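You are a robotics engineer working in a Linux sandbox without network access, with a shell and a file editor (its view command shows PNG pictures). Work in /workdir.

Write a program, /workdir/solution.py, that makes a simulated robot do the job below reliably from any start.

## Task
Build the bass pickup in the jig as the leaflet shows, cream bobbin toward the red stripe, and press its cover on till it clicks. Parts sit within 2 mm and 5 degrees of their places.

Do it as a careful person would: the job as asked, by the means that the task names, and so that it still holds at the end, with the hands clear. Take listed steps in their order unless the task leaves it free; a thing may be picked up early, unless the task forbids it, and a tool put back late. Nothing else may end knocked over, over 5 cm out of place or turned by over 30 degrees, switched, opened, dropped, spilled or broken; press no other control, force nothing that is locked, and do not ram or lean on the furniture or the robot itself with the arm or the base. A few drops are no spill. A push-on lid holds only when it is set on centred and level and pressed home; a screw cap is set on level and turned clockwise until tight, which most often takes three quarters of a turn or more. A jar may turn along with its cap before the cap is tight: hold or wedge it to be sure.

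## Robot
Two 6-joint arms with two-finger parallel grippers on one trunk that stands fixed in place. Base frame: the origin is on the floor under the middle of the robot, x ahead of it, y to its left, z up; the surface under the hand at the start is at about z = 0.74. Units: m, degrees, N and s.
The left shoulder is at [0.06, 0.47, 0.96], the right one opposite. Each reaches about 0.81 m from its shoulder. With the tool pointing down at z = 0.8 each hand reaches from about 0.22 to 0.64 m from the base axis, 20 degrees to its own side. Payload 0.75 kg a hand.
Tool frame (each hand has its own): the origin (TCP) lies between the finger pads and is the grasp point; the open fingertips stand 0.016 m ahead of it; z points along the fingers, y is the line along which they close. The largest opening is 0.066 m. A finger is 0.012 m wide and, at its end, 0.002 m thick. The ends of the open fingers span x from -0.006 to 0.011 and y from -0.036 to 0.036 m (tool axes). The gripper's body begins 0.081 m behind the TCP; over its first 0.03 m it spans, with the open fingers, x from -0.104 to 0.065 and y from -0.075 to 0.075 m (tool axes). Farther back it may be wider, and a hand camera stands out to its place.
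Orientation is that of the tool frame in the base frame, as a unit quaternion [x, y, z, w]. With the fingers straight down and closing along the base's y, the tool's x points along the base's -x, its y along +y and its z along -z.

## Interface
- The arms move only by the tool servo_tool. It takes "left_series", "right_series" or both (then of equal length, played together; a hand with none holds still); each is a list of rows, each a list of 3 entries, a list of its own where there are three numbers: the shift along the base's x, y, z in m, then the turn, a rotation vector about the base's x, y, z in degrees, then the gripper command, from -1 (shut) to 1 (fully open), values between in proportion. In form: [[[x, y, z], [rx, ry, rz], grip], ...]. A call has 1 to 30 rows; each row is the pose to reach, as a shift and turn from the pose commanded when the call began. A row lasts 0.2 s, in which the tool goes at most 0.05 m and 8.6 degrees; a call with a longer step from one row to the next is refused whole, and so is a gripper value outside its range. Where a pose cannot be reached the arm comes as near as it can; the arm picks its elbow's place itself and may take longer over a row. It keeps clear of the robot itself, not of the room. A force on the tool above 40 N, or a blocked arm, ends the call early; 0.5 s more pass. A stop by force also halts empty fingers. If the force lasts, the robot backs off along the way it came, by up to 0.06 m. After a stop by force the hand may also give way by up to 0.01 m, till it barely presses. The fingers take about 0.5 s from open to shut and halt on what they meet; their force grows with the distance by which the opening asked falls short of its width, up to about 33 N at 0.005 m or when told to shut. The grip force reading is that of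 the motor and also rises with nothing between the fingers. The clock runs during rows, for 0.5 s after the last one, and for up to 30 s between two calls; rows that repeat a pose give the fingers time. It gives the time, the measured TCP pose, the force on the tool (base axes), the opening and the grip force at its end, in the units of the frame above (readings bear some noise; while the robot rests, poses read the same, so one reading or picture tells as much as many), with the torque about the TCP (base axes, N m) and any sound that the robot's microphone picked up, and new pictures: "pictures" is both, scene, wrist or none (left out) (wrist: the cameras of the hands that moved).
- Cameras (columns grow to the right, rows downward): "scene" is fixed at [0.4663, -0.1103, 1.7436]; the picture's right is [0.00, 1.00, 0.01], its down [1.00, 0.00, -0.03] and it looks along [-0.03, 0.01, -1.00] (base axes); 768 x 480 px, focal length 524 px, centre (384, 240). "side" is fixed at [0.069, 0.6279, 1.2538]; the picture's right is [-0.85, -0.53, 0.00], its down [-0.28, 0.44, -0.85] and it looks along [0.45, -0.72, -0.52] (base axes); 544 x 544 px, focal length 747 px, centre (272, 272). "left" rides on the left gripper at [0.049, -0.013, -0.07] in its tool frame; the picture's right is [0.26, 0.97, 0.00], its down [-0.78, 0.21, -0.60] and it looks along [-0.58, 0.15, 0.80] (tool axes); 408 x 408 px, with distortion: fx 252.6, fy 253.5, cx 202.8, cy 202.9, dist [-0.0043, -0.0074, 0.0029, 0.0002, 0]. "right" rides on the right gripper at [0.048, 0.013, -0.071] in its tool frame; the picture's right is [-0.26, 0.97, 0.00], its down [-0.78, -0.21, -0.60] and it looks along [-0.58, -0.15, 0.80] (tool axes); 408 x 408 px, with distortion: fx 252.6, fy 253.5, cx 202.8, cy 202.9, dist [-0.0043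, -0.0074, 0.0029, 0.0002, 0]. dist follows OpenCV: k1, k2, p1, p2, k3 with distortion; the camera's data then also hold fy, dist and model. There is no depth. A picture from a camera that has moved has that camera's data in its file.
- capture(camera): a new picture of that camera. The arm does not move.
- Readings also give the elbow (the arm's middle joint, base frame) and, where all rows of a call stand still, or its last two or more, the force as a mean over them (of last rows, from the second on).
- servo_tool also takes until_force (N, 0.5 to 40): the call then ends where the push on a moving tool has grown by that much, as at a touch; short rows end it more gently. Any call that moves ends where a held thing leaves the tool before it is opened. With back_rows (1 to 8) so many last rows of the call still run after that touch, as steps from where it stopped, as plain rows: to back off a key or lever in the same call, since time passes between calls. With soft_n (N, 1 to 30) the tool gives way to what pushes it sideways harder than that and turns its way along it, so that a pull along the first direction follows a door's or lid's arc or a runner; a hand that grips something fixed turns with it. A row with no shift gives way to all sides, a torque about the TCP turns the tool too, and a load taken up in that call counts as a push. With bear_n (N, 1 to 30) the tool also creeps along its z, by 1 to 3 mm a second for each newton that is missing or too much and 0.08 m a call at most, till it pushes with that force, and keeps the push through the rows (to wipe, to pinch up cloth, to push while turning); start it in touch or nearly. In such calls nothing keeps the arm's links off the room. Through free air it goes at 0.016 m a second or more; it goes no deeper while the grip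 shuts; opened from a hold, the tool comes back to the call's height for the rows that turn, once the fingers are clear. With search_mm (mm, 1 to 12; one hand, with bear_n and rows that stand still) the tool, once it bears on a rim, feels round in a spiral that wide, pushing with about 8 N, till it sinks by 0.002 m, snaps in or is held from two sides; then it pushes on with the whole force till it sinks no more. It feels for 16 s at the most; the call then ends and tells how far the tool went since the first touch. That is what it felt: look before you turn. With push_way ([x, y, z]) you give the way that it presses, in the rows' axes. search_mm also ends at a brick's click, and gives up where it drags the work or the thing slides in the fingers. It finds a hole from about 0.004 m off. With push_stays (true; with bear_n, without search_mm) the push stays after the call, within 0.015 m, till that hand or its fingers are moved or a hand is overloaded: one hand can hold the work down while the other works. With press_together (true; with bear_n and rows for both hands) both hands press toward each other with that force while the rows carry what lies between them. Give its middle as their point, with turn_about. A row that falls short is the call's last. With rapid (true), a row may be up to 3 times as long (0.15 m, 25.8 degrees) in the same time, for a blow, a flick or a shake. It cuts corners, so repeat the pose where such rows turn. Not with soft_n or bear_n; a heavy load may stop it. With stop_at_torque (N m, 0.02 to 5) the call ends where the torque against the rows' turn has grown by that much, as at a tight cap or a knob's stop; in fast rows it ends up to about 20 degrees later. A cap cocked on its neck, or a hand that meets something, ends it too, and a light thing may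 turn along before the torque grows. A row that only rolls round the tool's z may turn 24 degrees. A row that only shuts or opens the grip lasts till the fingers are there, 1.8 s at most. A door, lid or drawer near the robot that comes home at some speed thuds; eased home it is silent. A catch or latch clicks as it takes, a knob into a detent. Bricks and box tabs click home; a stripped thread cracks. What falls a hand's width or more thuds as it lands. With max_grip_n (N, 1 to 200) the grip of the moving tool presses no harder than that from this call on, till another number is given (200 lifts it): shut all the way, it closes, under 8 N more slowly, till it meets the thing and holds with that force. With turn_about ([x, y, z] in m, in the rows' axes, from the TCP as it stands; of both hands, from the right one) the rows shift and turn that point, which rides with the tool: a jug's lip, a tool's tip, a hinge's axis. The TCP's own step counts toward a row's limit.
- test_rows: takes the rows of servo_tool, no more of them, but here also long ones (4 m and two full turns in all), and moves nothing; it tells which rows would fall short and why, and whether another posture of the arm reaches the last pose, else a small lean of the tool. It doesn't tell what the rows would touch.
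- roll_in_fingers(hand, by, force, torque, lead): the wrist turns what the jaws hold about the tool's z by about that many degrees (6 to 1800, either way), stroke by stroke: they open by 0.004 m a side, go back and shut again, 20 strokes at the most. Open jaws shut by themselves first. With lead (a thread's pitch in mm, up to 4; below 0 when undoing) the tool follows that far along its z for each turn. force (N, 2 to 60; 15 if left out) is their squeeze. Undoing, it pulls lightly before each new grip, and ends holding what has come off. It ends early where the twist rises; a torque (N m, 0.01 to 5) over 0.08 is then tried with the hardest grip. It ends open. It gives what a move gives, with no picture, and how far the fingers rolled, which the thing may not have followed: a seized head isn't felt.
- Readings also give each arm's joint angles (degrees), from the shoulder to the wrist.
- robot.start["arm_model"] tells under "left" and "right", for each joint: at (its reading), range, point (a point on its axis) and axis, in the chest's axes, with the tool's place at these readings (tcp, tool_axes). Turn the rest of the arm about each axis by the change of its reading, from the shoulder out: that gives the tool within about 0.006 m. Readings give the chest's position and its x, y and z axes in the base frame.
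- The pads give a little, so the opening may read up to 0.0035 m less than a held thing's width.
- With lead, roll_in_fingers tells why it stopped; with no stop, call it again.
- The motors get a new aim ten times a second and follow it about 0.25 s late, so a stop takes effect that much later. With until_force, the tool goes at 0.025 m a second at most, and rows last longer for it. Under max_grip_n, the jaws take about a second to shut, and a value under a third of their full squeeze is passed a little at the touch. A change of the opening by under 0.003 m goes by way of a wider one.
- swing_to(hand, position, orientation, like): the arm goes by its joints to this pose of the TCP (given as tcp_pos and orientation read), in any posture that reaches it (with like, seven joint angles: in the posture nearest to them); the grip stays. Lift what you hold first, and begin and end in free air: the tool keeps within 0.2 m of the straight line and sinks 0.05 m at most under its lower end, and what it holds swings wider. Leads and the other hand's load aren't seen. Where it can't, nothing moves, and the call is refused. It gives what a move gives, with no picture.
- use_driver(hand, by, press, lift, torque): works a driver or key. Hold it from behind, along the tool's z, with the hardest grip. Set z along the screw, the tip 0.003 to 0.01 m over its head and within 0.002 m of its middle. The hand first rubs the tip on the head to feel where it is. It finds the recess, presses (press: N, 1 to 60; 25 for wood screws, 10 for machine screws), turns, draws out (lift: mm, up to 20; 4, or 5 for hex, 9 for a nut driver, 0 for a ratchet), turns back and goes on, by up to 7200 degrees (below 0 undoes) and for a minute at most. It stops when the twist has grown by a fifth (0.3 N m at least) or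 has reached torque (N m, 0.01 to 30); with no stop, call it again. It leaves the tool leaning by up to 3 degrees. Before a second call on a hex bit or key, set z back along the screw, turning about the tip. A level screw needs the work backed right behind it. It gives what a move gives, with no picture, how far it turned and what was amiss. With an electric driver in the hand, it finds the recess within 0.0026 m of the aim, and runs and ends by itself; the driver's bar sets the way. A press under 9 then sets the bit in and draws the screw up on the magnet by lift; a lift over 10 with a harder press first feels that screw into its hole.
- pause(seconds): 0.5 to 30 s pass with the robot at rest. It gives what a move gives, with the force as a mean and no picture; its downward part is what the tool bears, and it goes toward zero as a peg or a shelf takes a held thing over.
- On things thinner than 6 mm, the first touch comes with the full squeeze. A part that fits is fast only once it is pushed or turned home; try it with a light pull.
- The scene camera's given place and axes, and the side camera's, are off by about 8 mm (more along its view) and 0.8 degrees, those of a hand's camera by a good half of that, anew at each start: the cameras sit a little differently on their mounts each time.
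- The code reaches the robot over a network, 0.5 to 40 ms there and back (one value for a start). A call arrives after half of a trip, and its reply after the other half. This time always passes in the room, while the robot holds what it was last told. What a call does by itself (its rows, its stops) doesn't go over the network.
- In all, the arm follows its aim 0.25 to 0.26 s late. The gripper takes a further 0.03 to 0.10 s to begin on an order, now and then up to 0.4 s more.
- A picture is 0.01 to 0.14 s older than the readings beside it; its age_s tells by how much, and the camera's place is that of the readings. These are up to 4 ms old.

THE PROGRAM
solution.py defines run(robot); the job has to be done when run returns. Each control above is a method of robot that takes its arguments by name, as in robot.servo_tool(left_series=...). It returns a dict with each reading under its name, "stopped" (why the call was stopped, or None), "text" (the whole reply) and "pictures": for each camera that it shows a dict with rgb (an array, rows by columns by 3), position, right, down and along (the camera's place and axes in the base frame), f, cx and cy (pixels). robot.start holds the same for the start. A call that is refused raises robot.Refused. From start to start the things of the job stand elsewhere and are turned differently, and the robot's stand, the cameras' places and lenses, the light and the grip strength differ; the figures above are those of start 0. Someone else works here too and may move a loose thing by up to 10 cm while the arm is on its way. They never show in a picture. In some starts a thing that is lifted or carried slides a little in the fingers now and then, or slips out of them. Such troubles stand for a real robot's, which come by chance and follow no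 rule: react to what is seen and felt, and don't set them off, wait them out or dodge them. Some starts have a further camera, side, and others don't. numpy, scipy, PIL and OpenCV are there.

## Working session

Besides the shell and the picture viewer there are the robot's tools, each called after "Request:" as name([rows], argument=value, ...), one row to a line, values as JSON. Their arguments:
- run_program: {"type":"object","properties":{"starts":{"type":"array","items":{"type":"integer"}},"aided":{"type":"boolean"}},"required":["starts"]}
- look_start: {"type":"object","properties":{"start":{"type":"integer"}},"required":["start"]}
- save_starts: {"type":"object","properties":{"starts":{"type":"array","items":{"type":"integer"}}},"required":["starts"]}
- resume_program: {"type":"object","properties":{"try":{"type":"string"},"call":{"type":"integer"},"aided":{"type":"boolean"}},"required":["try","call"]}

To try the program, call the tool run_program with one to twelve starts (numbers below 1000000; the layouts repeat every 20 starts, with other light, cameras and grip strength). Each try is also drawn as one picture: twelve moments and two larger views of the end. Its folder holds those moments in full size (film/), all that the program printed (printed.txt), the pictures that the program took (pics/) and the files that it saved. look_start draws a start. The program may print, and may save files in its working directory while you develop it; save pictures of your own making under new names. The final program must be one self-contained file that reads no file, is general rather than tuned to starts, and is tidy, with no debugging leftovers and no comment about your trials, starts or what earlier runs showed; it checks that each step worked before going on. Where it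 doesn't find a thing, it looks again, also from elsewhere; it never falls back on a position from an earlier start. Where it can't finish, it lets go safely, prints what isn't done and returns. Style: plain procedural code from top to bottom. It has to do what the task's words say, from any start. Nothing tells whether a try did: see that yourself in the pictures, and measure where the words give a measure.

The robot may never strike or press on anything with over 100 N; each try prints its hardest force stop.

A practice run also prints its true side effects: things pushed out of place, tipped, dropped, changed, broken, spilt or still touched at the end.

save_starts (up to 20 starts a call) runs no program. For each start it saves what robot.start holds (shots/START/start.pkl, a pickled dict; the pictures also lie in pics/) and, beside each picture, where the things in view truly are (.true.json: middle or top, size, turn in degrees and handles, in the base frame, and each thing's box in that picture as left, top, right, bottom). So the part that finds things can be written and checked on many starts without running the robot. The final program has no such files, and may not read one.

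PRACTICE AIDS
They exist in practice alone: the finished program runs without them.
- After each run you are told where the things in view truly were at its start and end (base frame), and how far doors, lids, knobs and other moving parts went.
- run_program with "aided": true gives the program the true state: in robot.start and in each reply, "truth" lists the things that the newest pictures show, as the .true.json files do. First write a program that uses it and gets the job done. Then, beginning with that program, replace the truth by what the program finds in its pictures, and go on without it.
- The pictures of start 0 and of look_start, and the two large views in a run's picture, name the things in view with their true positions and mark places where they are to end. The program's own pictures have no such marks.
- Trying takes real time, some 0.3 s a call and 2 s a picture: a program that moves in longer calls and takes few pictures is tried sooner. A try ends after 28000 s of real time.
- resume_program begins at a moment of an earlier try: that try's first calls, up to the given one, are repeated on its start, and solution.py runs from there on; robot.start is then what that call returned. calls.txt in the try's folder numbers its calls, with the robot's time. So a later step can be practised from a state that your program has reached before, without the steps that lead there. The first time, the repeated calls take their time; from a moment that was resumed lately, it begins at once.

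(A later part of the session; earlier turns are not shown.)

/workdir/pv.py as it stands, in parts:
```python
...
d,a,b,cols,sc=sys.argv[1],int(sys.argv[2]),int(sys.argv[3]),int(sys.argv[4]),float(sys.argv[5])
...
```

View /workdir/runs/054_start184/film.png

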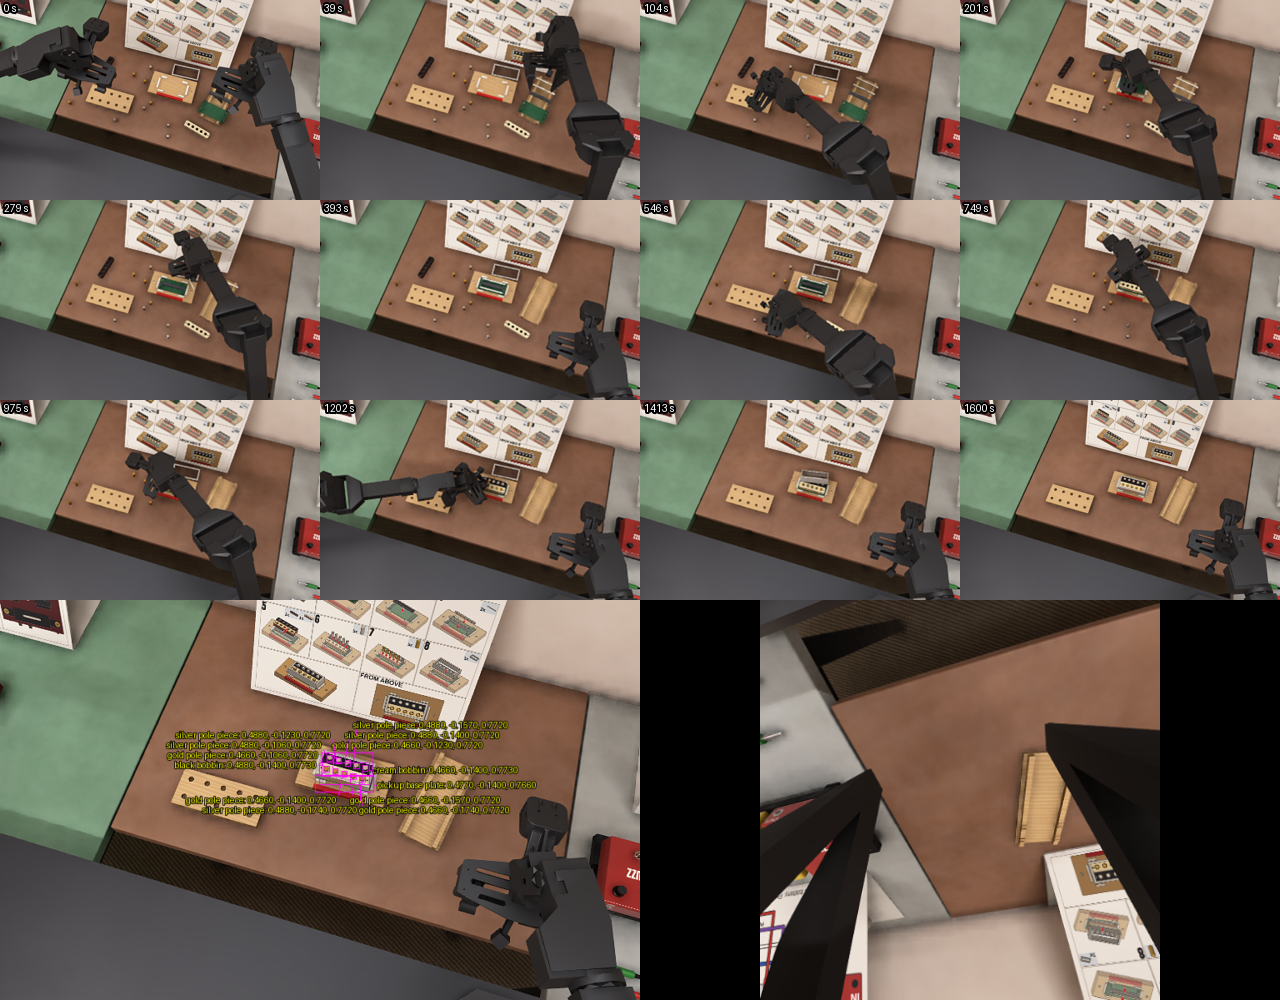

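```bash
cd /workdir && ls runs/054_start184 runs/054_start184/film; grep -n -i -E "short|left the tool|reach" runs/054_start184/calls.txt | cut -c1-260 | head; tail -3 runs/054_start184/calls.txt | cut -c1-200; cat pv.py
```

```text
runs/054_start184:
calls.txt
film
film.png
pics
printed.txt
solution.py

runs/054_start184/film:
00_0s.png
01_39s.png
02_104s.png
03_201s.png
04_279s.png
05_393s.png
06_546s.png
07_749s.png
08_975s.png
09_1202s.png
10_1413s.png
11_1600s.png
1317 1595.8 s capture
1318 1596.7 s servo_tool
1319 1600.4 s servo_tool
import sys,glob,cv2,numpy as np,os
d,a,b,cols,sc=sys.argv[1],int(sys.argv[2]),int(sys.argv[3]),int(sys.argv[4]),float(sys.argv[5])
fs=sorted((int(os.path.basename(f).split('_')[0]),f) for f in glob.glob(f'runs/{d}/pics/*.png'))
I=[]
for n,f in fs:
    if a<=n<=b:
        im=cv2.resize(cv2.imread(f),(int(408*sc),)*2,interpolation=cv2.INTER_AREA if sc<1 else cv2.INTER_CUBIC);cv2.putText(im,os.path.basename(f),(3,14),0,0.5,(0,255,255));I.append(im)
I+=[0*I[0]]*(-len(I)%cols)
cv2.imwrite('v/a.png',np.vstack([np.hstack(I[i:i+cols]) for i in range(0,len(I),cols)]))
```

```bash
cd /workdir && rm -f v/a.png v/b.png && awk '$2>1290 && /capture/ {printf "%s:%s ",$1,$2}' runs/054_start184/calls.txt; python - <<'E'
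import glob,cv2,numpy as np,os
I=[]
for s in range(180,190):
    fs=sorted((int(os.path.basename(f).split('_')[0]),f) for f in glob.glob(f'runs/054_start{s}/pics/*.png'))
    im=cv2.imread(fs[-1][1])[40:360,44:364].copy();cv2.putText(im,str(s),(3,14),0,0.5,(0,255,255));I.append(im)
cv2.imwrite('v/b.png',np.vstack([np.hstack(I[:5]),np.hstack(I[5:])]))
E
n=$(awk '$2>1290 {print $1; exit}' runs/054_start184/calls.txt); python pv.py 054_start184 $n 1400 9 0.42
```

```text
1089:1302.3 1101:1312.5 1107:1329.9 1114:1336.9 1124:1356.8 1127:1361.7 1130:1364.7 1133:1367.8 1136:1370.9 1139:1373.9 1144:1383.6 1147:1389.1 1150:1391.7 1153:1394.2 1156:1397.1 1159:1399.9 1163:1417.0 1198:1461.2 1201:1466.3 1204:1469.2 1207:1472.4 1210:1475.1 1213:1478.2 1218:1487.9 1221:1493.1 1224:1495.6 1227:1498.5 1230:1501.8 1233:1504.7 1237:1522.0 1246:1532.8 1259:1544.3 1262:1548.1 1267:1551.7 1291:1569.7 1317:1595.8 
```

View /workdir/v/b.png

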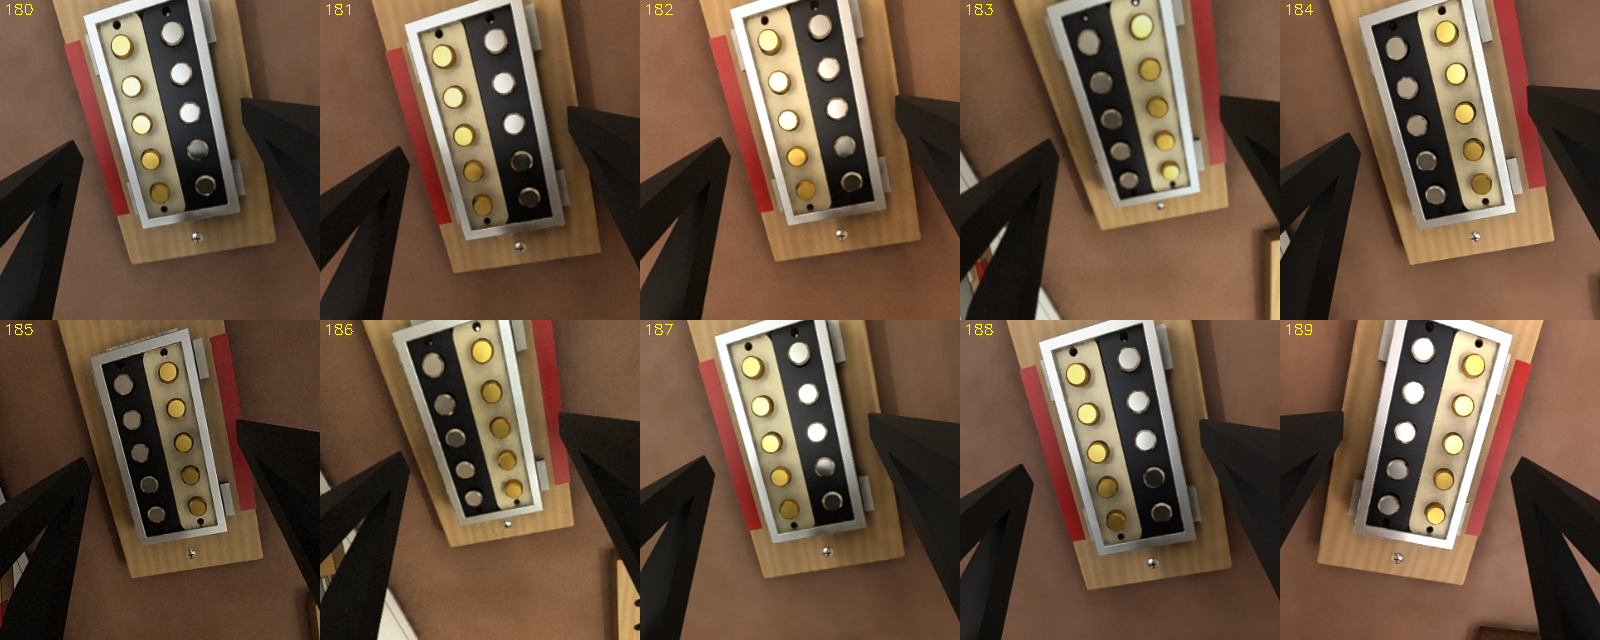

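View /workdir/v/a.png

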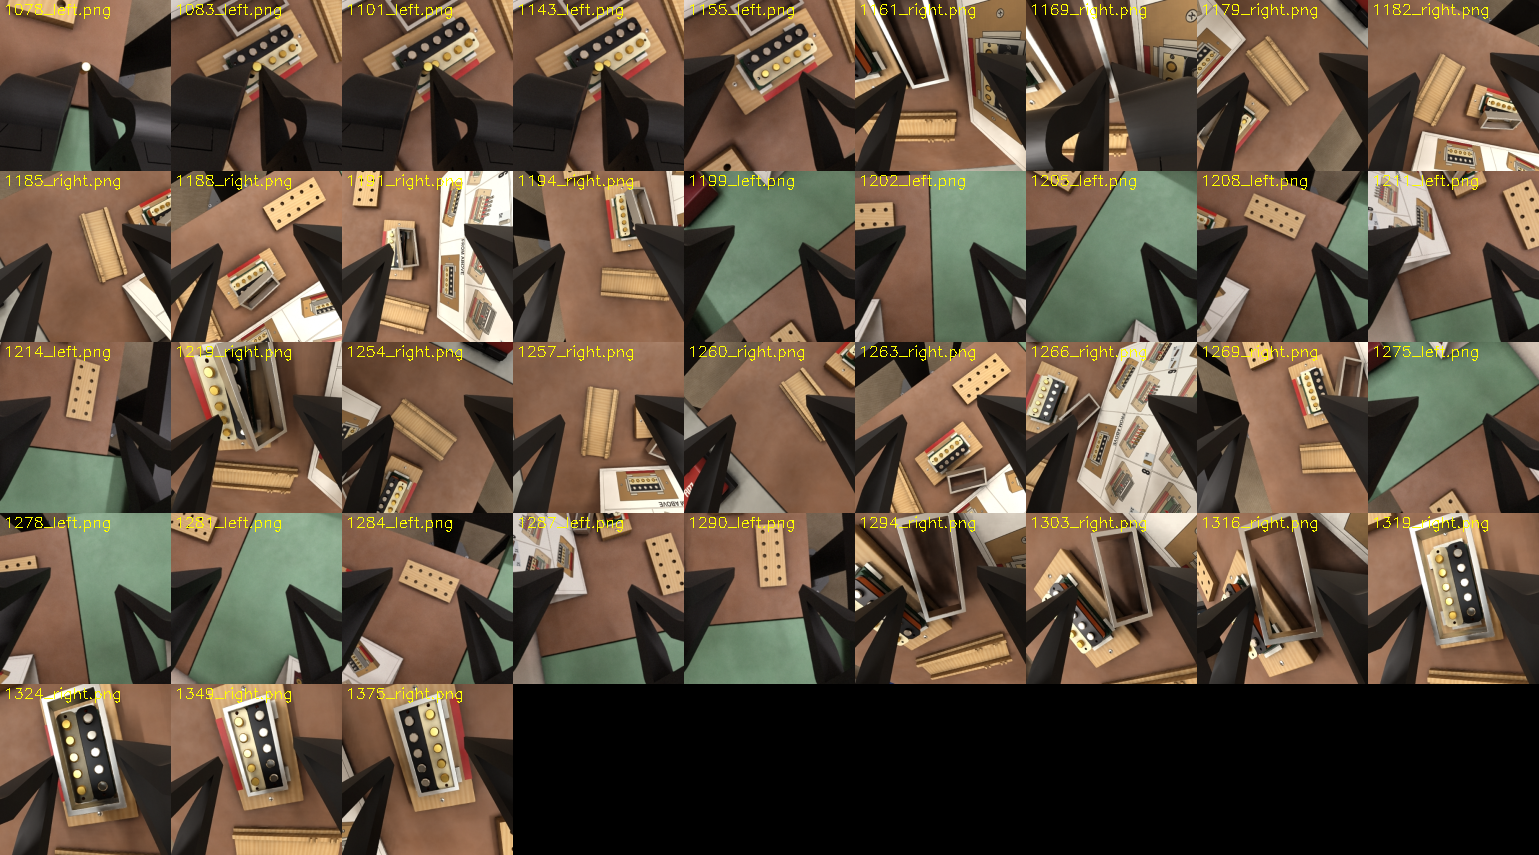

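Request:
run_program(starts=[190,191,192,193,194,195,196,197,198,199])

```text
start 190: the program ran to its end; ended at 1150 s after 968 calls; force stops 0; side effects: none; picture: runs/055_start190/film.png
truly, at the start (base frame, m): pickup base plate middle [0.547, -0.113, 0.748], turned 89.0 degrees; ferrite bar middle [0.455, -0.276, 0.757], turned -76.0 degrees; spacer strip middle [0.489, -0.267, 0.757], turned -76.0 degrees; spacer strip middle [0.519, -0.26, 0.757], turned -76.0 degrees; cream bobbin middle [0.585, 0.273, 0.746], turned 137.0 degrees; gold pole piece middle [0.529, 0.085, 0.752], turned 5.0 degrees; gold pole piece middle [0.346, 0.314, 0.752], turned 5.0 degrees; gold pole piece middle [0.318, 0.274, 0.752], turned -13.0 degrees; gold pole piece middle [0.388, -0.016, 0.752], turned -81.0 degrees; gold pole piece middle [0.428, 0.104, 0.752], turned -88.0 degrees; black bobbin middle [0.495, 0.149, 0.746], turned -34.0 degrees; silver pole piece middle [0.453, 0.211, 0.752], turned -3.0 degrees; silver pole piece middle [0.291, 0.071, 0.752], turned -47.0 degrees; silver pole piece middle [0.488, 0.217, 0.752], turned 178.0 degrees; silver pole piece middle [0.405, 0.034, 0.752], turned -150.0 degrees; silver pole piece middle [0.392, 0.275, 0.752], turned 110.0 degrees
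truly, at the end (base frame, m): pickup base plate middle [0.477, -0.04, 0.766], turned 90.0 degrees; ferrite bar middle [0.477, -0.039, 0.763], turned -90.0 degrees; spacer strip middle [0.458, -0.04, 0.763], turned -90.0 degrees; spacer strip middle [0.495, -0.04, 0.763], turned -90.0 degrees; cream bobbin middle [0.466, -0.04, 0.773], turned 90.0 degrees; gold pole piece middle [0.466, -0.057, 0.772], turned 39.0 degrees; gold pole piece middle [0.466, -0.006, 0.772], turned 23.0 degrees; gold pole piece middle [0.466, -0.023, 0.772], turned -163.0 degrees; gold pole piece middle [0.466, -0.074, 0.772], turned 39.0 degrees; gold pole piece middle [0.466, -0.04, 0.772], turned 22.0 degrees; black bobbin middle [0.488, -0.04, 0.773], turned -90.0 degrees; silver pole piece middle [0.488, -0.04, 0.772], turned -81.0 degrees; silver pole piece middle [0.488, -0.057, 0.772], turned -134.0 degrees; silver pole piece middle [0.488, -0.023, 0.772], turned -118.0 degrees; silver pole piece middle [0.488, -0.074, 0.772], turned -119.0 degrees; silver pole piece middle [0.488, -0.006, 0.772], turned 141.0 degrees
Trying again: the cover isn't where it was.
The pickup is built, and its cover has clicked on.

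start 191: the program ran to its end; ended at 1071 s after 867 calls; force stops 0; side effects: none; picture: runs/055_start191/film.png
truly, at the start (base frame, m): pickup base plate middle [0.362, -0.019, 0.748], turned 96.0 degrees; ferrite bar middle [0.384, -0.278, 0.757], turned -111.0 degrees; spacer strip middle [0.416, -0.291, 0.757], turned -111.0 degrees; spacer strip middle [0.445, -0.302, 0.757], turned -111.0 degrees; cream bobbin middle [0.469, 0.122, 0.746], turned -80.0 degrees; gold pole piece middle [0.572, 0.252, 0.752], turned -122.0 degrees; gold pole piece middle [0.532, -0.032, 0.752], turned -26.0 degrees; gold pole piece middle [0.551, 0.099, 0.752], turned 78.0 degrees; gold pole piece middle [0.525, 0.192, 0.752], turned -17.0 degrees; gold pole piece middle [0.396, 0.057, 0.752], turned -171.0 degrees; black bobbin middle [0.312, 0.022, 0.746], turned 92.0 degrees; silver pole piece middle [0.298, -0.126, 0.752], turned -48.0 degrees; silver pole piece middle [0.427, 0.146, 0.752], turned -58.0 degrees; silver pole piece middle [0.444, 0.216, 0.752], turned -35.0 degrees; silver pole piece middle [0.42, 0.284, 0.752], turned 63.0 degrees; silver pole piece middle [0.296, 0.202, 0.752], turned 107.0 degrees
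truly, at the end (base frame, m): pickup base plate middle [0.477, -0.039, 0.766], turned 90.0 degrees; ferrite bar middle [0.477, -0.039, 0.763], turned 90.0 degrees; spacer strip middle [0.496, -0.039, 0.763], turned 90.0 degrees; spacer strip middle [0.459, -0.04, 0.763], turned -90.0 degrees; cream bobbin middle [0.466, -0.04, 0.773], turned -90.0 degrees; gold pole piece middle [0.466, -0.005, 0.772], turned -138.0 degrees; gold pole piece middle [0.466, -0.073, 0.772], turned 93.0 degrees; gold pole piece middle [0.466, -0.039, 0.772], turned 48.0 degrees; gold pole piece middle [0.466, -0.022, 0.772], turned -92.0 degrees; gold pole piece middle [0.466, -0.056, 0.772], turned 173.0 degrees; black bobbin middle [0.488, -0.04, 0.773], turned 90.0 degrees; silver pole piece middle [0.488, -0.056, 0.772], turned 60.0 degrees; silver pole piece middle [0.488, -0.073, 0.772], turned 32.0 degrees; silver pole piece middle [0.488, -0.039, 0.772], turned 13.0 degrees; silver pole piece middle [0.488, -0.006, 0.772], turned 94.0 degrees; silver pole piece middle [0.488, -0.022, 0.772], turned -31.0 degrees
Trying again: the cream bobbin isn't where it was.
The pickup is built, and its cover has clicked on.

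start 192: the program ran to its end; ended at 1145 s after 938 calls; force stops 0; side effects: none; picture: runs/055_start192/film.png
truly, at the start (base frame, m): pickup base plate middle [0.359, -0.125, 0.748], turned 159.0 degrees; ferrite bar middle [0.398, -0.257, 0.757], turned -81.0 degrees; spacer strip middle [0.433, -0.251, 0.757], turned -81.0 degrees; spacer strip middle [0.463, -0.246, 0.757], turned -81.0 degrees; cream bobbin middle [0.603, 0.27, 0.746], turned 118.0 degrees; gold pole piece middle [0.505, 0.22, 0.752], turned -167.0 degrees; gold pole piece middle [0.445, 0.275, 0.752], turned -112.0 degrees; gold pole piece middle [0.556, 0.116, 0.752], turned 95.0 degrees; gold pole piece middle [0.309, 0.198, 0.752], turned 127.0 degrees; gold pole piece middle [0.292, 0.08, 0.752], turned 12.0 degrees; black bobbin middle [0.336, -0.001, 0.746], turned -43.0 degrees; silver pole piece middle [0.549, 0.154, 0.752], turned 57.0 degrees; silver pole piece middle [0.459, 0.102, 0.752], turned -45.0 degrees; silver pole piece middle [0.377, 0.298, 0.752], turned 158.0 degrees; silver pole piece middle [0.543, 0.073, 0.752], turned -161.0 degrees; silver pole piece middle [0.458, 0.136, 0.752], turned -171.0 degrees
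truly, at the end (base frame, m): pickup base plate middle [0.477, -0.039, 0.766], turned 90.0 degrees; ferrite bar middle [0.477, -0.039, 0.763], turned 90.0 degrees; spacer strip middle [0.459, -0.039, 0.763], turned 90.0 degrees; spacer strip middle [0.496, -0.039, 0.763], turned 90.0 degrees; cream bobbin middle [0.467, -0.04, 0.773], turned 90.0 degrees; gold pole piece middle [0.466, -0.04, 0.772], turned 58.0 degrees; gold pole piece middle [0.466, -0.005, 0.772], turned -2.0 degrees; gold pole piece middle [0.466, -0.074, 0.772], turned 64.0 degrees; gold pole piece middle [0.466, -0.023, 0.772], turned -97.0 degrees; gold pole piece middle [0.466, -0.057, 0.772], turned -77.0 degrees; black bobbin middle [0.488, -0.04, 0.773], turned -90.0 degrees; silver pole piece middle [0.488, -0.023, 0.772], turned 91.0 degrees; silver pole piece middle [0.488, -0.057, 0.772], turned -144.0 degrees; silver pole piece middle [0.488, -0.006, 0.772], turned -160.0 degrees; silver pole piece middle [0.488, -0.074, 0.772], turned 166.0 degrees; silver pole piece middle [0.488, -0.04, 0.772], turned 26.0 degrees
Trying again: the black bobbin isn't where it was.
The pickup is built, and its cover has clicked on.

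start 193: the program ran to its end; ended at 1111 s after 935 calls; force stops 0; side effects: none; picture: runs/055_start193/film.png
truly, at the start (base frame, m): pickup base plate middle [0.355, -0.074, 0.748], turned 25.0 degrees; ferrite bar middle [0.386, -0.33, 0.757], turned -97.0 degrees; spacer strip middle [0.421, -0.334, 0.757], turned -97.0 degrees; spacer strip middle [0.452, -0.338, 0.757], turned -97.0 degrees; cream bobbin middle [0.48, 0.213, 0.746], turned -90.0 degrees; gold pole piece middle [0.309, 0.047, 0.752], turned -87.0 degrees; gold pole piece middle [0.471, 0.027, 0.752], turned 21.0 degrees; gold pole piece middle [0.438, 0.065, 0.752], turned 141.0 degrees; gold pole piece middle [0.534, 0.194, 0.752], turned -136.0 degrees; gold pole piece middle [0.476, 0.059, 0.752], turned 153.0 degrees; black bobbin middle [0.523, 0.064, 0.746], turned -80.0 degrees; silver pole piece middle [0.567, -0.13, 0.752], turned -4.0 degrees; silver pole piece middle [0.39, -0.007, 0.752], turned -50.0 degrees; silver pole piece middle [0.478, 0.116, 0.752], turned 3.0 degrees; silver pole piece middle [0.292, 0.195, 0.752], turned -148.0 degrees; silver pole piece middle [0.287, 0.084, 0.752], turned -60.0 degrees
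truly, at the end (base frame, m): pickup base plate middle [0.477, -0.09, 0.766], turned 90.0 degrees; ferrite bar middle [0.476, -0.091, 0.763], turned 90.0 degrees; spacer strip middle [0.458, -0.091, 0.763], turned 90.0 degrees; spacer strip middle [0.495, -0.091, 0.763], turned 90.0 degrees; cream bobbin middle [0.466, -0.091, 0.773], turned -90.0 degrees; gold pole piece middle [0.466, -0.074, 0.772], turned 141.0 degrees; gold pole piece middle [0.465, -0.125, 0.772], turned 113.0 degrees; gold pole piece middle [0.465, -0.091, 0.772], turned 171.0 degrees; gold pole piece middle [0.465, -0.056, 0.772], turned -65.0 degrees; gold pole piece middle [0.465, -0.108, 0.772], turned 77.0 degrees; black bobbin middle [0.487, -0.091, 0.773], turned -90.0 degrees; silver pole piece middle [0.488, -0.125, 0.772], turned -14.0 degrees; silver pole piece middle [0.487, -0.108, 0.772], turned -107.0 degrees; silver pole piece middle [0.487, -0.091, 0.772], turned 64.0 degrees; silver pole piece middle [0.487, -0.074, 0.772], turned -34.0 degrees; silver pole piece middle [0.487, -0.057, 0.772], turned -103.0 degrees
The pickup is built, and its cover has clicked on.

start 194: the program ran to its end; ended at 1120 s after 933 calls; force stops 0; side effects: none; picture: runs/055_start194/film.png
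truly, at the start (base frame, m): pickup base plate middle [0.335, -0.03, 0.748], turned -20.0 degrees; ferrite bar middle [0.387, -0.27, 0.757], turned -64.0 degrees; spacer strip middle [0.419, -0.255, 0.757], turned -64.0 degrees; spacer strip middle [0.447, -0.241, 0.757], turned -64.0 degrees; cream bobbin middle [0.516, 0.273, 0.746], turned -170.0 degrees; gold pole piece middle [0.397, 0.036, 0.752], turned 2.0 degrees; gold pole piece middle [0.429, 0.183, 0.752], turned 60.0 degrees; gold pole piece middle [0.672, 0.24, 0.752], turned -106.0 degrees; gold pole piece middle [0.375, -0.144, 0.752], turned -172.0 degrees; gold pole piece middle [0.549, -0.013, 0.752], turned 71.0 degrees; black bobbin middle [0.531, 0.13, 0.746], turned 76.0 degrees; silver pole piece middle [0.498, 0.215, 0.752], turned -130.0 degrees; silver pole piece middle [0.412, -0.035, 0.752], turned 40.0 degrees; silver pole piece middle [0.444, 0.307, 0.752], turned 43.0 degrees; silver pole piece middle [0.35, -0.1, 0.752], turned 101.0 degrees; silver pole piece middle [0.438, 0.087, 0.752], turned 120.0 degrees
truly, at the end (base frame, m): pickup base plate middle [0.477, -0.04, 0.766], turned 90.0 degrees; ferrite bar middle [0.477, -0.04, 0.763], turned 90.0 degrees; spacer strip middle [0.496, -0.04, 0.763], turned 90.0 degrees; cream bobbin middle [0.466, -0.039, 0.773], turned 90.0 degrees; gold pole piece middle [0.466, -0.057, 0.772], turned 2.0 degrees; gold pole piece middle [0.466, -0.022, 0.772], turned -170.0 degrees; gold pole piece middle [0.466, -0.005, 0.772], turned -167.0 degrees; gold pole piece middle [0.466, -0.039, 0.772], turned -111.0 degrees; gold pole piece middle [0.466, -0.073, 0.772], turned 173.0 degrees; black bobbin middle [0.488, -0.039, 0.773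], turned 90.0 degrees; silver pole piece middle [0.488, -0.023, 0.772], turned -56.0 degrees; silver pole piece middle [0.488, -0.073, 0.772], turned 67.0 degrees; silver pole piece middle [0.488, -0.005, 0.772], turned 133.0 degrees; silver pole piece middle [0.488, -0.039, 0.772], turned -93.0 degrees; silver pole piece middle [0.488, -0.056, 0.772], turned 42.0 degrees; pickup cover middle [0.477, -0.04, 0.771], turned 90.0 degrees
The pickup is built, and its cover has clicked on.

start 195: the program ran to its end; ended at 1047 s after 891 calls; force stops 0; side effects: none; picture: runs/055_start195/film.png
truly, at the start (base frame, m): pickup base plate middle [0.322, -0.018, 0.748], turned 108.0 degrees; ferrite bar middle [0.393, -0.152, 0.757], turned -78.0 degrees; spacer strip middle [0.427, -0.145, 0.757], turned -78.0 degrees; spacer strip middle [0.457, -0.139, 0.757], turned -78.0 degrees; cream bobbin middle [0.613, 0.311, 0.746], turned 117.0 degrees; gold pole piece middle [0.503, 0.18, 0.752], turned -136.0 degrees; gold pole piece middle [0.333, 0.372, 0.752], turned -69.0 degrees; gold pole piece middle [0.4, 0.003, 0.752], turned 178.0 degrees; gold pole piece middle [0.466, 0.169, 0.752], turned -132.0 degrees; gold pole piece middle [0.361, 0.331, 0.752], turned -42.0 degrees; black bobbin middle [0.557, 0.048, 0.746], turned 68.0 degrees; silver pole piece middle [0.395, -0.028, 0.752], turned 48.0 degrees; silver pole piece middle [0.548, 0.299, 0.752], turned 4.0 degrees; silver pole piece middle [0.293, 0.368, 0.752], turned -161.0 degrees; silver pole piece middle [0.283, 0.176, 0.752], turned 139.0 degrees; silver pole piece middle [0.302, 0.285, 0.752], turned -77.0 degrees
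truly, at the end (base frame, m): pickup base plate middle [0.477, 0.01, 0.766], turned 90.0 degrees; ferrite bar middle [0.477, 0.009, 0.763], turned -90.0 degrees; spacer strip middle [0.458, 0.009, 0.763], turned -90.0 degrees; spacer strip middle [0.495, 0.009, 0.763], turned -90.0 degrees; cream bobbin middle [0.465, 0.009, 0.773], turned 90.0 degrees; gold pole piece middle [0.466, 0.01, 0.772], turned -113.0 degrees; gold pole piece middle [0.465, 0.044, 0.772], turned -144.0 degrees; gold pole piece middle [0.466, -0.024, 0.772], turned -106.0 degrees; gold pole piece middle [0.465, -0.007, 0.772], turned 139.0 degrees; gold pole piece middle [0.465, 0.027, 0.772], turned -162.0 degrees; black bobbin middle [0.487, 0.009, 0.773], turned 90.0 degrees; silver pole piece middle [0.488, -0.024, 0.772], turned 35.0 degrees; silver pole piece middle [0.487, 0.01, 0.772], turned 6.0 degrees; silver pole piece middle [0.488, 0.044, 0.772], turned -9.0 degrees; silver pole piece middle [0.488, -0.007, 0.772], turned -72.0 degrees; silver pole piece middle [0.488, 0.027, 0.772], turned 43.0 degrees
The pickup is built, and its cover has clicked on.

start 196: the program ran to its end; ended at 1270 s after 997 calls; force stops 0; side effects: none; picture: runs/055_start196/film.png
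truly, at the start (base frame, m): pickup base plate middle [0.421, -0.436, 0.748], turned -173.0 degrees; ferrite bar middle [0.455, -0.34, 0.757], turned -93.0 degrees; spacer strip middle [0.49, -0.342, 0.757], turned -93.0 degrees; spacer strip middle [0.521, -0.343, 0.757], turned -93.0 degrees; cream bobbin middle [0.57, 0.092, 0.746], turned -176.0 degrees; gold pole piece middle [0.604, -0.119, 0.752], turned -152.0 degrees; gold pole piece middle [0.407, -0.176, 0.752], turned 90.0 degrees; gold pole piece middle [0.59, 0.152, 0.752], turned -99.0 degrees; gold pole piece middle [0.339, 0.192, 0.752], turned -142.0 degrees; gold pole piece middle [0.468, -0.253, 0.752], turned -161.0 degrees; black bobbin middle [0.399, -0.109, 0.746], turned 138.0 degrees; silver pole piece middle [0.416, -0.262, 0.752], turned 89.0 degrees; silver pole piece middle [0.477, 0.163, 0.752], turned -59.0 degrees; silver pole piece middle [0.343, 0.163, 0.752], turned -83.0 degrees; silver pole piece middle [0.434, -0.198, 0.752], turned -75.0 degrees; silver pole piece middle [0.609, -0.243, 0.752], turned 124.0 degrees
truly, at the end (base frame, m): pickup base plate middle [0.527, -0.14, 0.766], turned 90.0 degrees; ferrite bar middle [0.527, -0.14, 0.763], turned 90.0 degrees; spacer strip middle [0.509, -0.14, 0.763], turned 90.0 degrees; spacer strip middle [0.546, -0.139, 0.763], turned 90.0 degrees; cream bobbin middle [0.516, -0.14, 0.773], turned -90.0 degrees; gold pole piece middle [0.516, -0.174, 0.772], turned -32.0 degrees; gold pole piece middle [0.516, -0.157, 0.772], turned 136.0 degrees; gold pole piece middle [0.516, -0.123, 0.772], turned 94.0 degrees; gold pole piece middle [0.516, -0.106, 0.772], turned 105.0 degrees; gold pole piece middle [0.516, -0.14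, 0.772], turned 48.0 degrees; black bobbin middle [0.538, -0.14, 0.773], turned -90.0 degrees; silver pole piece middle [0.538, -0.14, 0.772], turned -100.0 degrees; silver pole piece middle [0.538, -0.123, 0.772], turned -16.0 degrees; silver pole piece middle [0.538, -0.106, 0.772], turned -50.0 degrees; silver pole piece middle [0.538, -0.174, 0.772], turned -152.0 degrees; silver pole piece middle [0.538, -0.157, 0.772], turned 4.0 degrees
The pickup is built, and its cover has clicked on.

start 197: the program ran to its end; ended at 1211 s after 1019 calls; force stops 0; side effects: none; picture: runs/055_start197/film.png
truly, at the start (base frame, m): pickup base plate middle [0.35, -0.243, 0.748], turned -93.0 degrees; ferrite bar middle [0.466, -0.345, 0.757], turned -87.0 degrees; spacer strip middle [0.501, -0.343, 0.757], turned -87.0 degrees; spacer strip middle [0.532, -0.342, 0.757], turned -87.0 degrees; cream bobbin middle [0.457, 0.041, 0.746], turned 89.0 degrees; gold pole piece middle [0.379, -0.16, 0.752], turned 132.0 degrees; gold pole piece middle [0.446, 0.15, 0.752], turned -128.0 degrees; gold pole piece middle [0.4, -0.087, 0.752], turned 159.0 degrees; gold pole piece middle [0.408, -0.048, 0.752], turned -140.0 degrees; gold pole piece middle [0.564, 0.006, 0.752], turned 124.0 degrees; black bobbin middle [0.504, 0.035, 0.746], turned 86.0 degrees; silver pole piece middle [0.592, 0.101, 0.752], turned 146.0 degrees; silver pole piece middle [0.568, -0.151, 0.752], turned -31.0 degrees; silver pole piece middle [0.294, -0.01, 0.752], turned -103.0 degrees; silver pole piece middle [0.313, -0.095, 0.752], turned -175.0 degrees; silver pole piece middle [0.427, -0.134, 0.752], turned -108.0 degrees
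truly, at the end (base frame, m): pickup base plate middle [0.477, -0.14, 0.766], turned -90.0 degrees; ferrite bar middle [0.478, -0.14, 0.763], turned -90.0 degrees; spacer strip middle [0.496, -0.14, 0.763], turned -90.0 degrees; spacer strip middle [0.459, -0.14, 0.763], turned -90.0 degrees; cream bobbin middle [0.466, -0.14, 0.773], turned 90.0 degrees; gold pole piece middle [0.466, -0.157, 0.772], turned -4.0 degrees; gold pole piece middle [0.466, -0.107, 0.772], turned -128.0 degrees; gold pole piece middle [0.466, -0.174, 0.772], turned -9.0 degrees; gold pole piece middle [0.466, -0.14, 0.772], turned 97.0 degrees; gold pole piece middle [0.466, -0.123, 0.772], turned -133.0 degrees; black bobbin middle [0.488, -0.14, 0.773], turned 90.0 degrees; silver pole piece middle [0.488, -0.106, 0.772], turned -19.0 degrees; silver pole piece middle [0.488, -0.157, 0.772], turned -75.0 degrees; silver pole piece middle [0.488, -0.123, 0.772], turned 108.0 degrees; silver pole piece middle [0.488, -0.14, 0.772], turned 112.0 degrees; silver pole piece middle [0.488, -0.174, 0.772], turned -153.0 degrees
Trying again: the gold pole doesn't go into its place.
The pickup is built, and its cover has clicked on.

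start 198: the program ran to its end; ended at 1144 s after 936 calls; force stops 0; side effects: none; picture: runs/055_start198/film.png
truly, at the start (base frame, m): pickup base plate middle [0.318, 0.007, 0.748], turned -74.0 degrees; ferrite bar middle [0.448, -0.209, 0.757], turned -83.0 degrees; spacer strip middle [0.482, -0.205, 0.757], turned -83.0 degrees; spacer strip middle [0.513, -0.201, 0.757], turned -83.0 degrees; cream bobbin middle [0.293, -0.082, 0.746], turned -83.0 degrees; gold pole piece middle [0.372, -0.096, 0.752], turned -62.0 degrees; gold pole piece middle [0.443, 0.125, 0.752], turned 109.0 degrees; gold pole piece middle [0.285, 0.188, 0.752], turned 105.0 degrees; gold pole piece middle [0.499, 0.094, 0.752], turned 112.0 degrees; gold pole piece middle [0.435, 0.169, 0.752], turned 50.0 degrees; black bobbin middle [0.516, 0.285, 0.746], turned 174.0 degrees; silver pole piece middle [0.395, 0.029, 0.752], turned -170.0 degrees; silver pole piece middle [0.413, 0.084, 0.752], turned 84.0 degrees; silver pole piece middle [0.527, -0.044, 0.752], turned -7.0 degrees; silver pole piece middle [0.455, 0.241, 0.752], turned -58.0 degrees; silver pole piece middle [0.298, 0.089, 0.752], turned -137.0 degrees
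truly, at the end (base frame, m): pickup base plate middle [0.477, -0.04, 0.766], turned 90.0 degrees; ferrite bar middle [0.477, -0.04, 0.763], turned 90.0 degrees; spacer strip middle [0.459, -0.039, 0.763], turned 90.0 degrees; spacer strip middle [0.496, -0.04, 0.763], turned 90.0 degrees; cream bobbin middle [0.467, -0.04, 0.773], turned 90.0 degrees; gold pole piece middle [0.466, -0.074, 0.772], turned 58.0 degrees; gold pole piece middle [0.466, -0.039, 0.772], turned -26.0 degrees; gold pole piece middle [0.467, -0.006, 0.772], turned -134.0 degrees; gold pole piece middle [0.466, -0.056, 0.772], turned 81.0 degrees; gold pole piece middle [0.466, -0.023, 0.772], turned -163.0 degrees; black bobbin middle [0.488, -0.04, 0.773], turned 90.0 degrees; silver pole piece middle [0.488, -0.057, 0.772], turned 175.0 degrees; silver pole piece middle [0.488, -0.04, 0.772], turned 40.0 degrees; silver pole piece middle [0.488, -0.074, 0.772], turned 74.0 degrees; silver pole piece middle [0.488, -0.006, 0.772], turned 15.0 degrees; silver pole piece middle [0.488, -0.023, 0.772], turned 164.0 degrees
The pickup is built, and its cover has clicked on.

start 199: the program ran to its end; ended at 1189 s after 951 calls; force stops 0; side effects: none; picture: runs/055_start199/film.png
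truly, at the start (base frame, m): pickup base plate middle [0.343, -0.196, 0.762], turned -118.0 degrees; ferrite bar middle [0.398, -0.225, 0.757], turned -118.0 degrees; spacer strip middle [0.429, -0.241, 0.757], turned -118.0 degrees; spacer strip middle [0.456, -0.255, 0.757], turned -118.0 degrees; cream bobbin middle [0.481, 0.237, 0.746], turned -85.0 degrees; gold pole piece middle [0.513, 0.097, 0.752], turned -161.0 degrees; gold pole piece middle [0.35, 0.296, 0.752], turned 168.0 degrees; gold pole piece middle [0.397, 0.295, 0.752], turned 125.0 degrees; gold pole piece middle [0.619, 0.217, 0.752], turned 124.0 degrees; gold pole piece middle [0.299, -0.067, 0.752], turned 6.0 degrees; black bobbin middle [0.377, 0.004, 0.746], turned -84.0 degrees; silver pole piece middle [0.494, 0.052, 0.752], turned -56.0 degrees; silver pole piece middle [0.543, 0.158, 0.752], turned -132.0 degrees; silver pole piece middle [0.505, 0.13, 0.752], turned 35.0 degrees; silver pole piece middle [0.321, -0.036, 0.752], turned 90.0 degrees; silver pole piece middle [0.577, 0.225, 0.752], turned 34.0 degrees
truly, at the end (base frame, m): pickup base plate middle [0.477, -0.039, 0.766], turned 90.0 degrees; ferrite bar middle [0.478, -0.039, 0.763], turned 90.0 degrees; spacer strip middle [0.496, -0.039, 0.763], turned 90.0 degrees; spacer strip middle [0.459, -0.039, 0.763], turned 90.0 degrees; cream bobbin middle [0.466, -0.04, 0.773], turned -90.0 degrees; gold pole piece middle [0.466, -0.074, 0.772], turned -117.0 degrees; gold pole piece middle [0.466, -0.006, 0.772], turned -117.0 degrees; gold pole piece middle [0.466, -0.022, 0.772], turned -129.0 degrees; gold pole piece middle [0.466, -0.04, 0.772], turned 121.0 degrees; gold pole piece middle [0.466, -0.057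, 0.772], turned 111.0 degrees; black bobbin middle [0.488, -0.04, 0.773], turned -90.0 degrees; silver pole piece middle [0.488, -0.074, 0.772], turned -31.0 degrees; silver pole piece middle [0.488, -0.022, 0.772], turned -179.0 degrees; silver pole piece middle [0.488, -0.04, 0.772], turned 50.0 degrees; silver pole piece middle [0.489, -0.057, 0.772], turned -167.0 degrees; silver pole piece middle [0.488, -0.005, 0.772], turned -28.0 degrees
Trying again: the cream bobbin isn't where it was.
Trying again: the silver pole isn't where it was.
The pickup is built, and its cover has clicked on.
```

```bash
cd /workdir && rm -f v/a.png v/b.png && python - <<'E'
import glob,cv2,numpy as np,os
I=[]
for s in range(190,200):
    fs=sorted((int(os.path.basename(f).split('_')[0]),f) for f in glob.glob(f'runs/055_start{s}/pics/*.png'))
    im=cv2.imread(fs[-1][1])[20:340,44:364].copy();cv2.putText(im,str(s),(3,14),0,0.5,(0,255,255));I.append(im)
cv2.imwrite('v/b.png',np.vstack([np.hstack(I[:5]),np.hstack(I[5:])]))
E
python pv.py 055_start194 230 420 6 0.6; cmp solution.py final_054.py && cmp solution.py runs/055_start199/solution.py && echo same
```

```text
same
```

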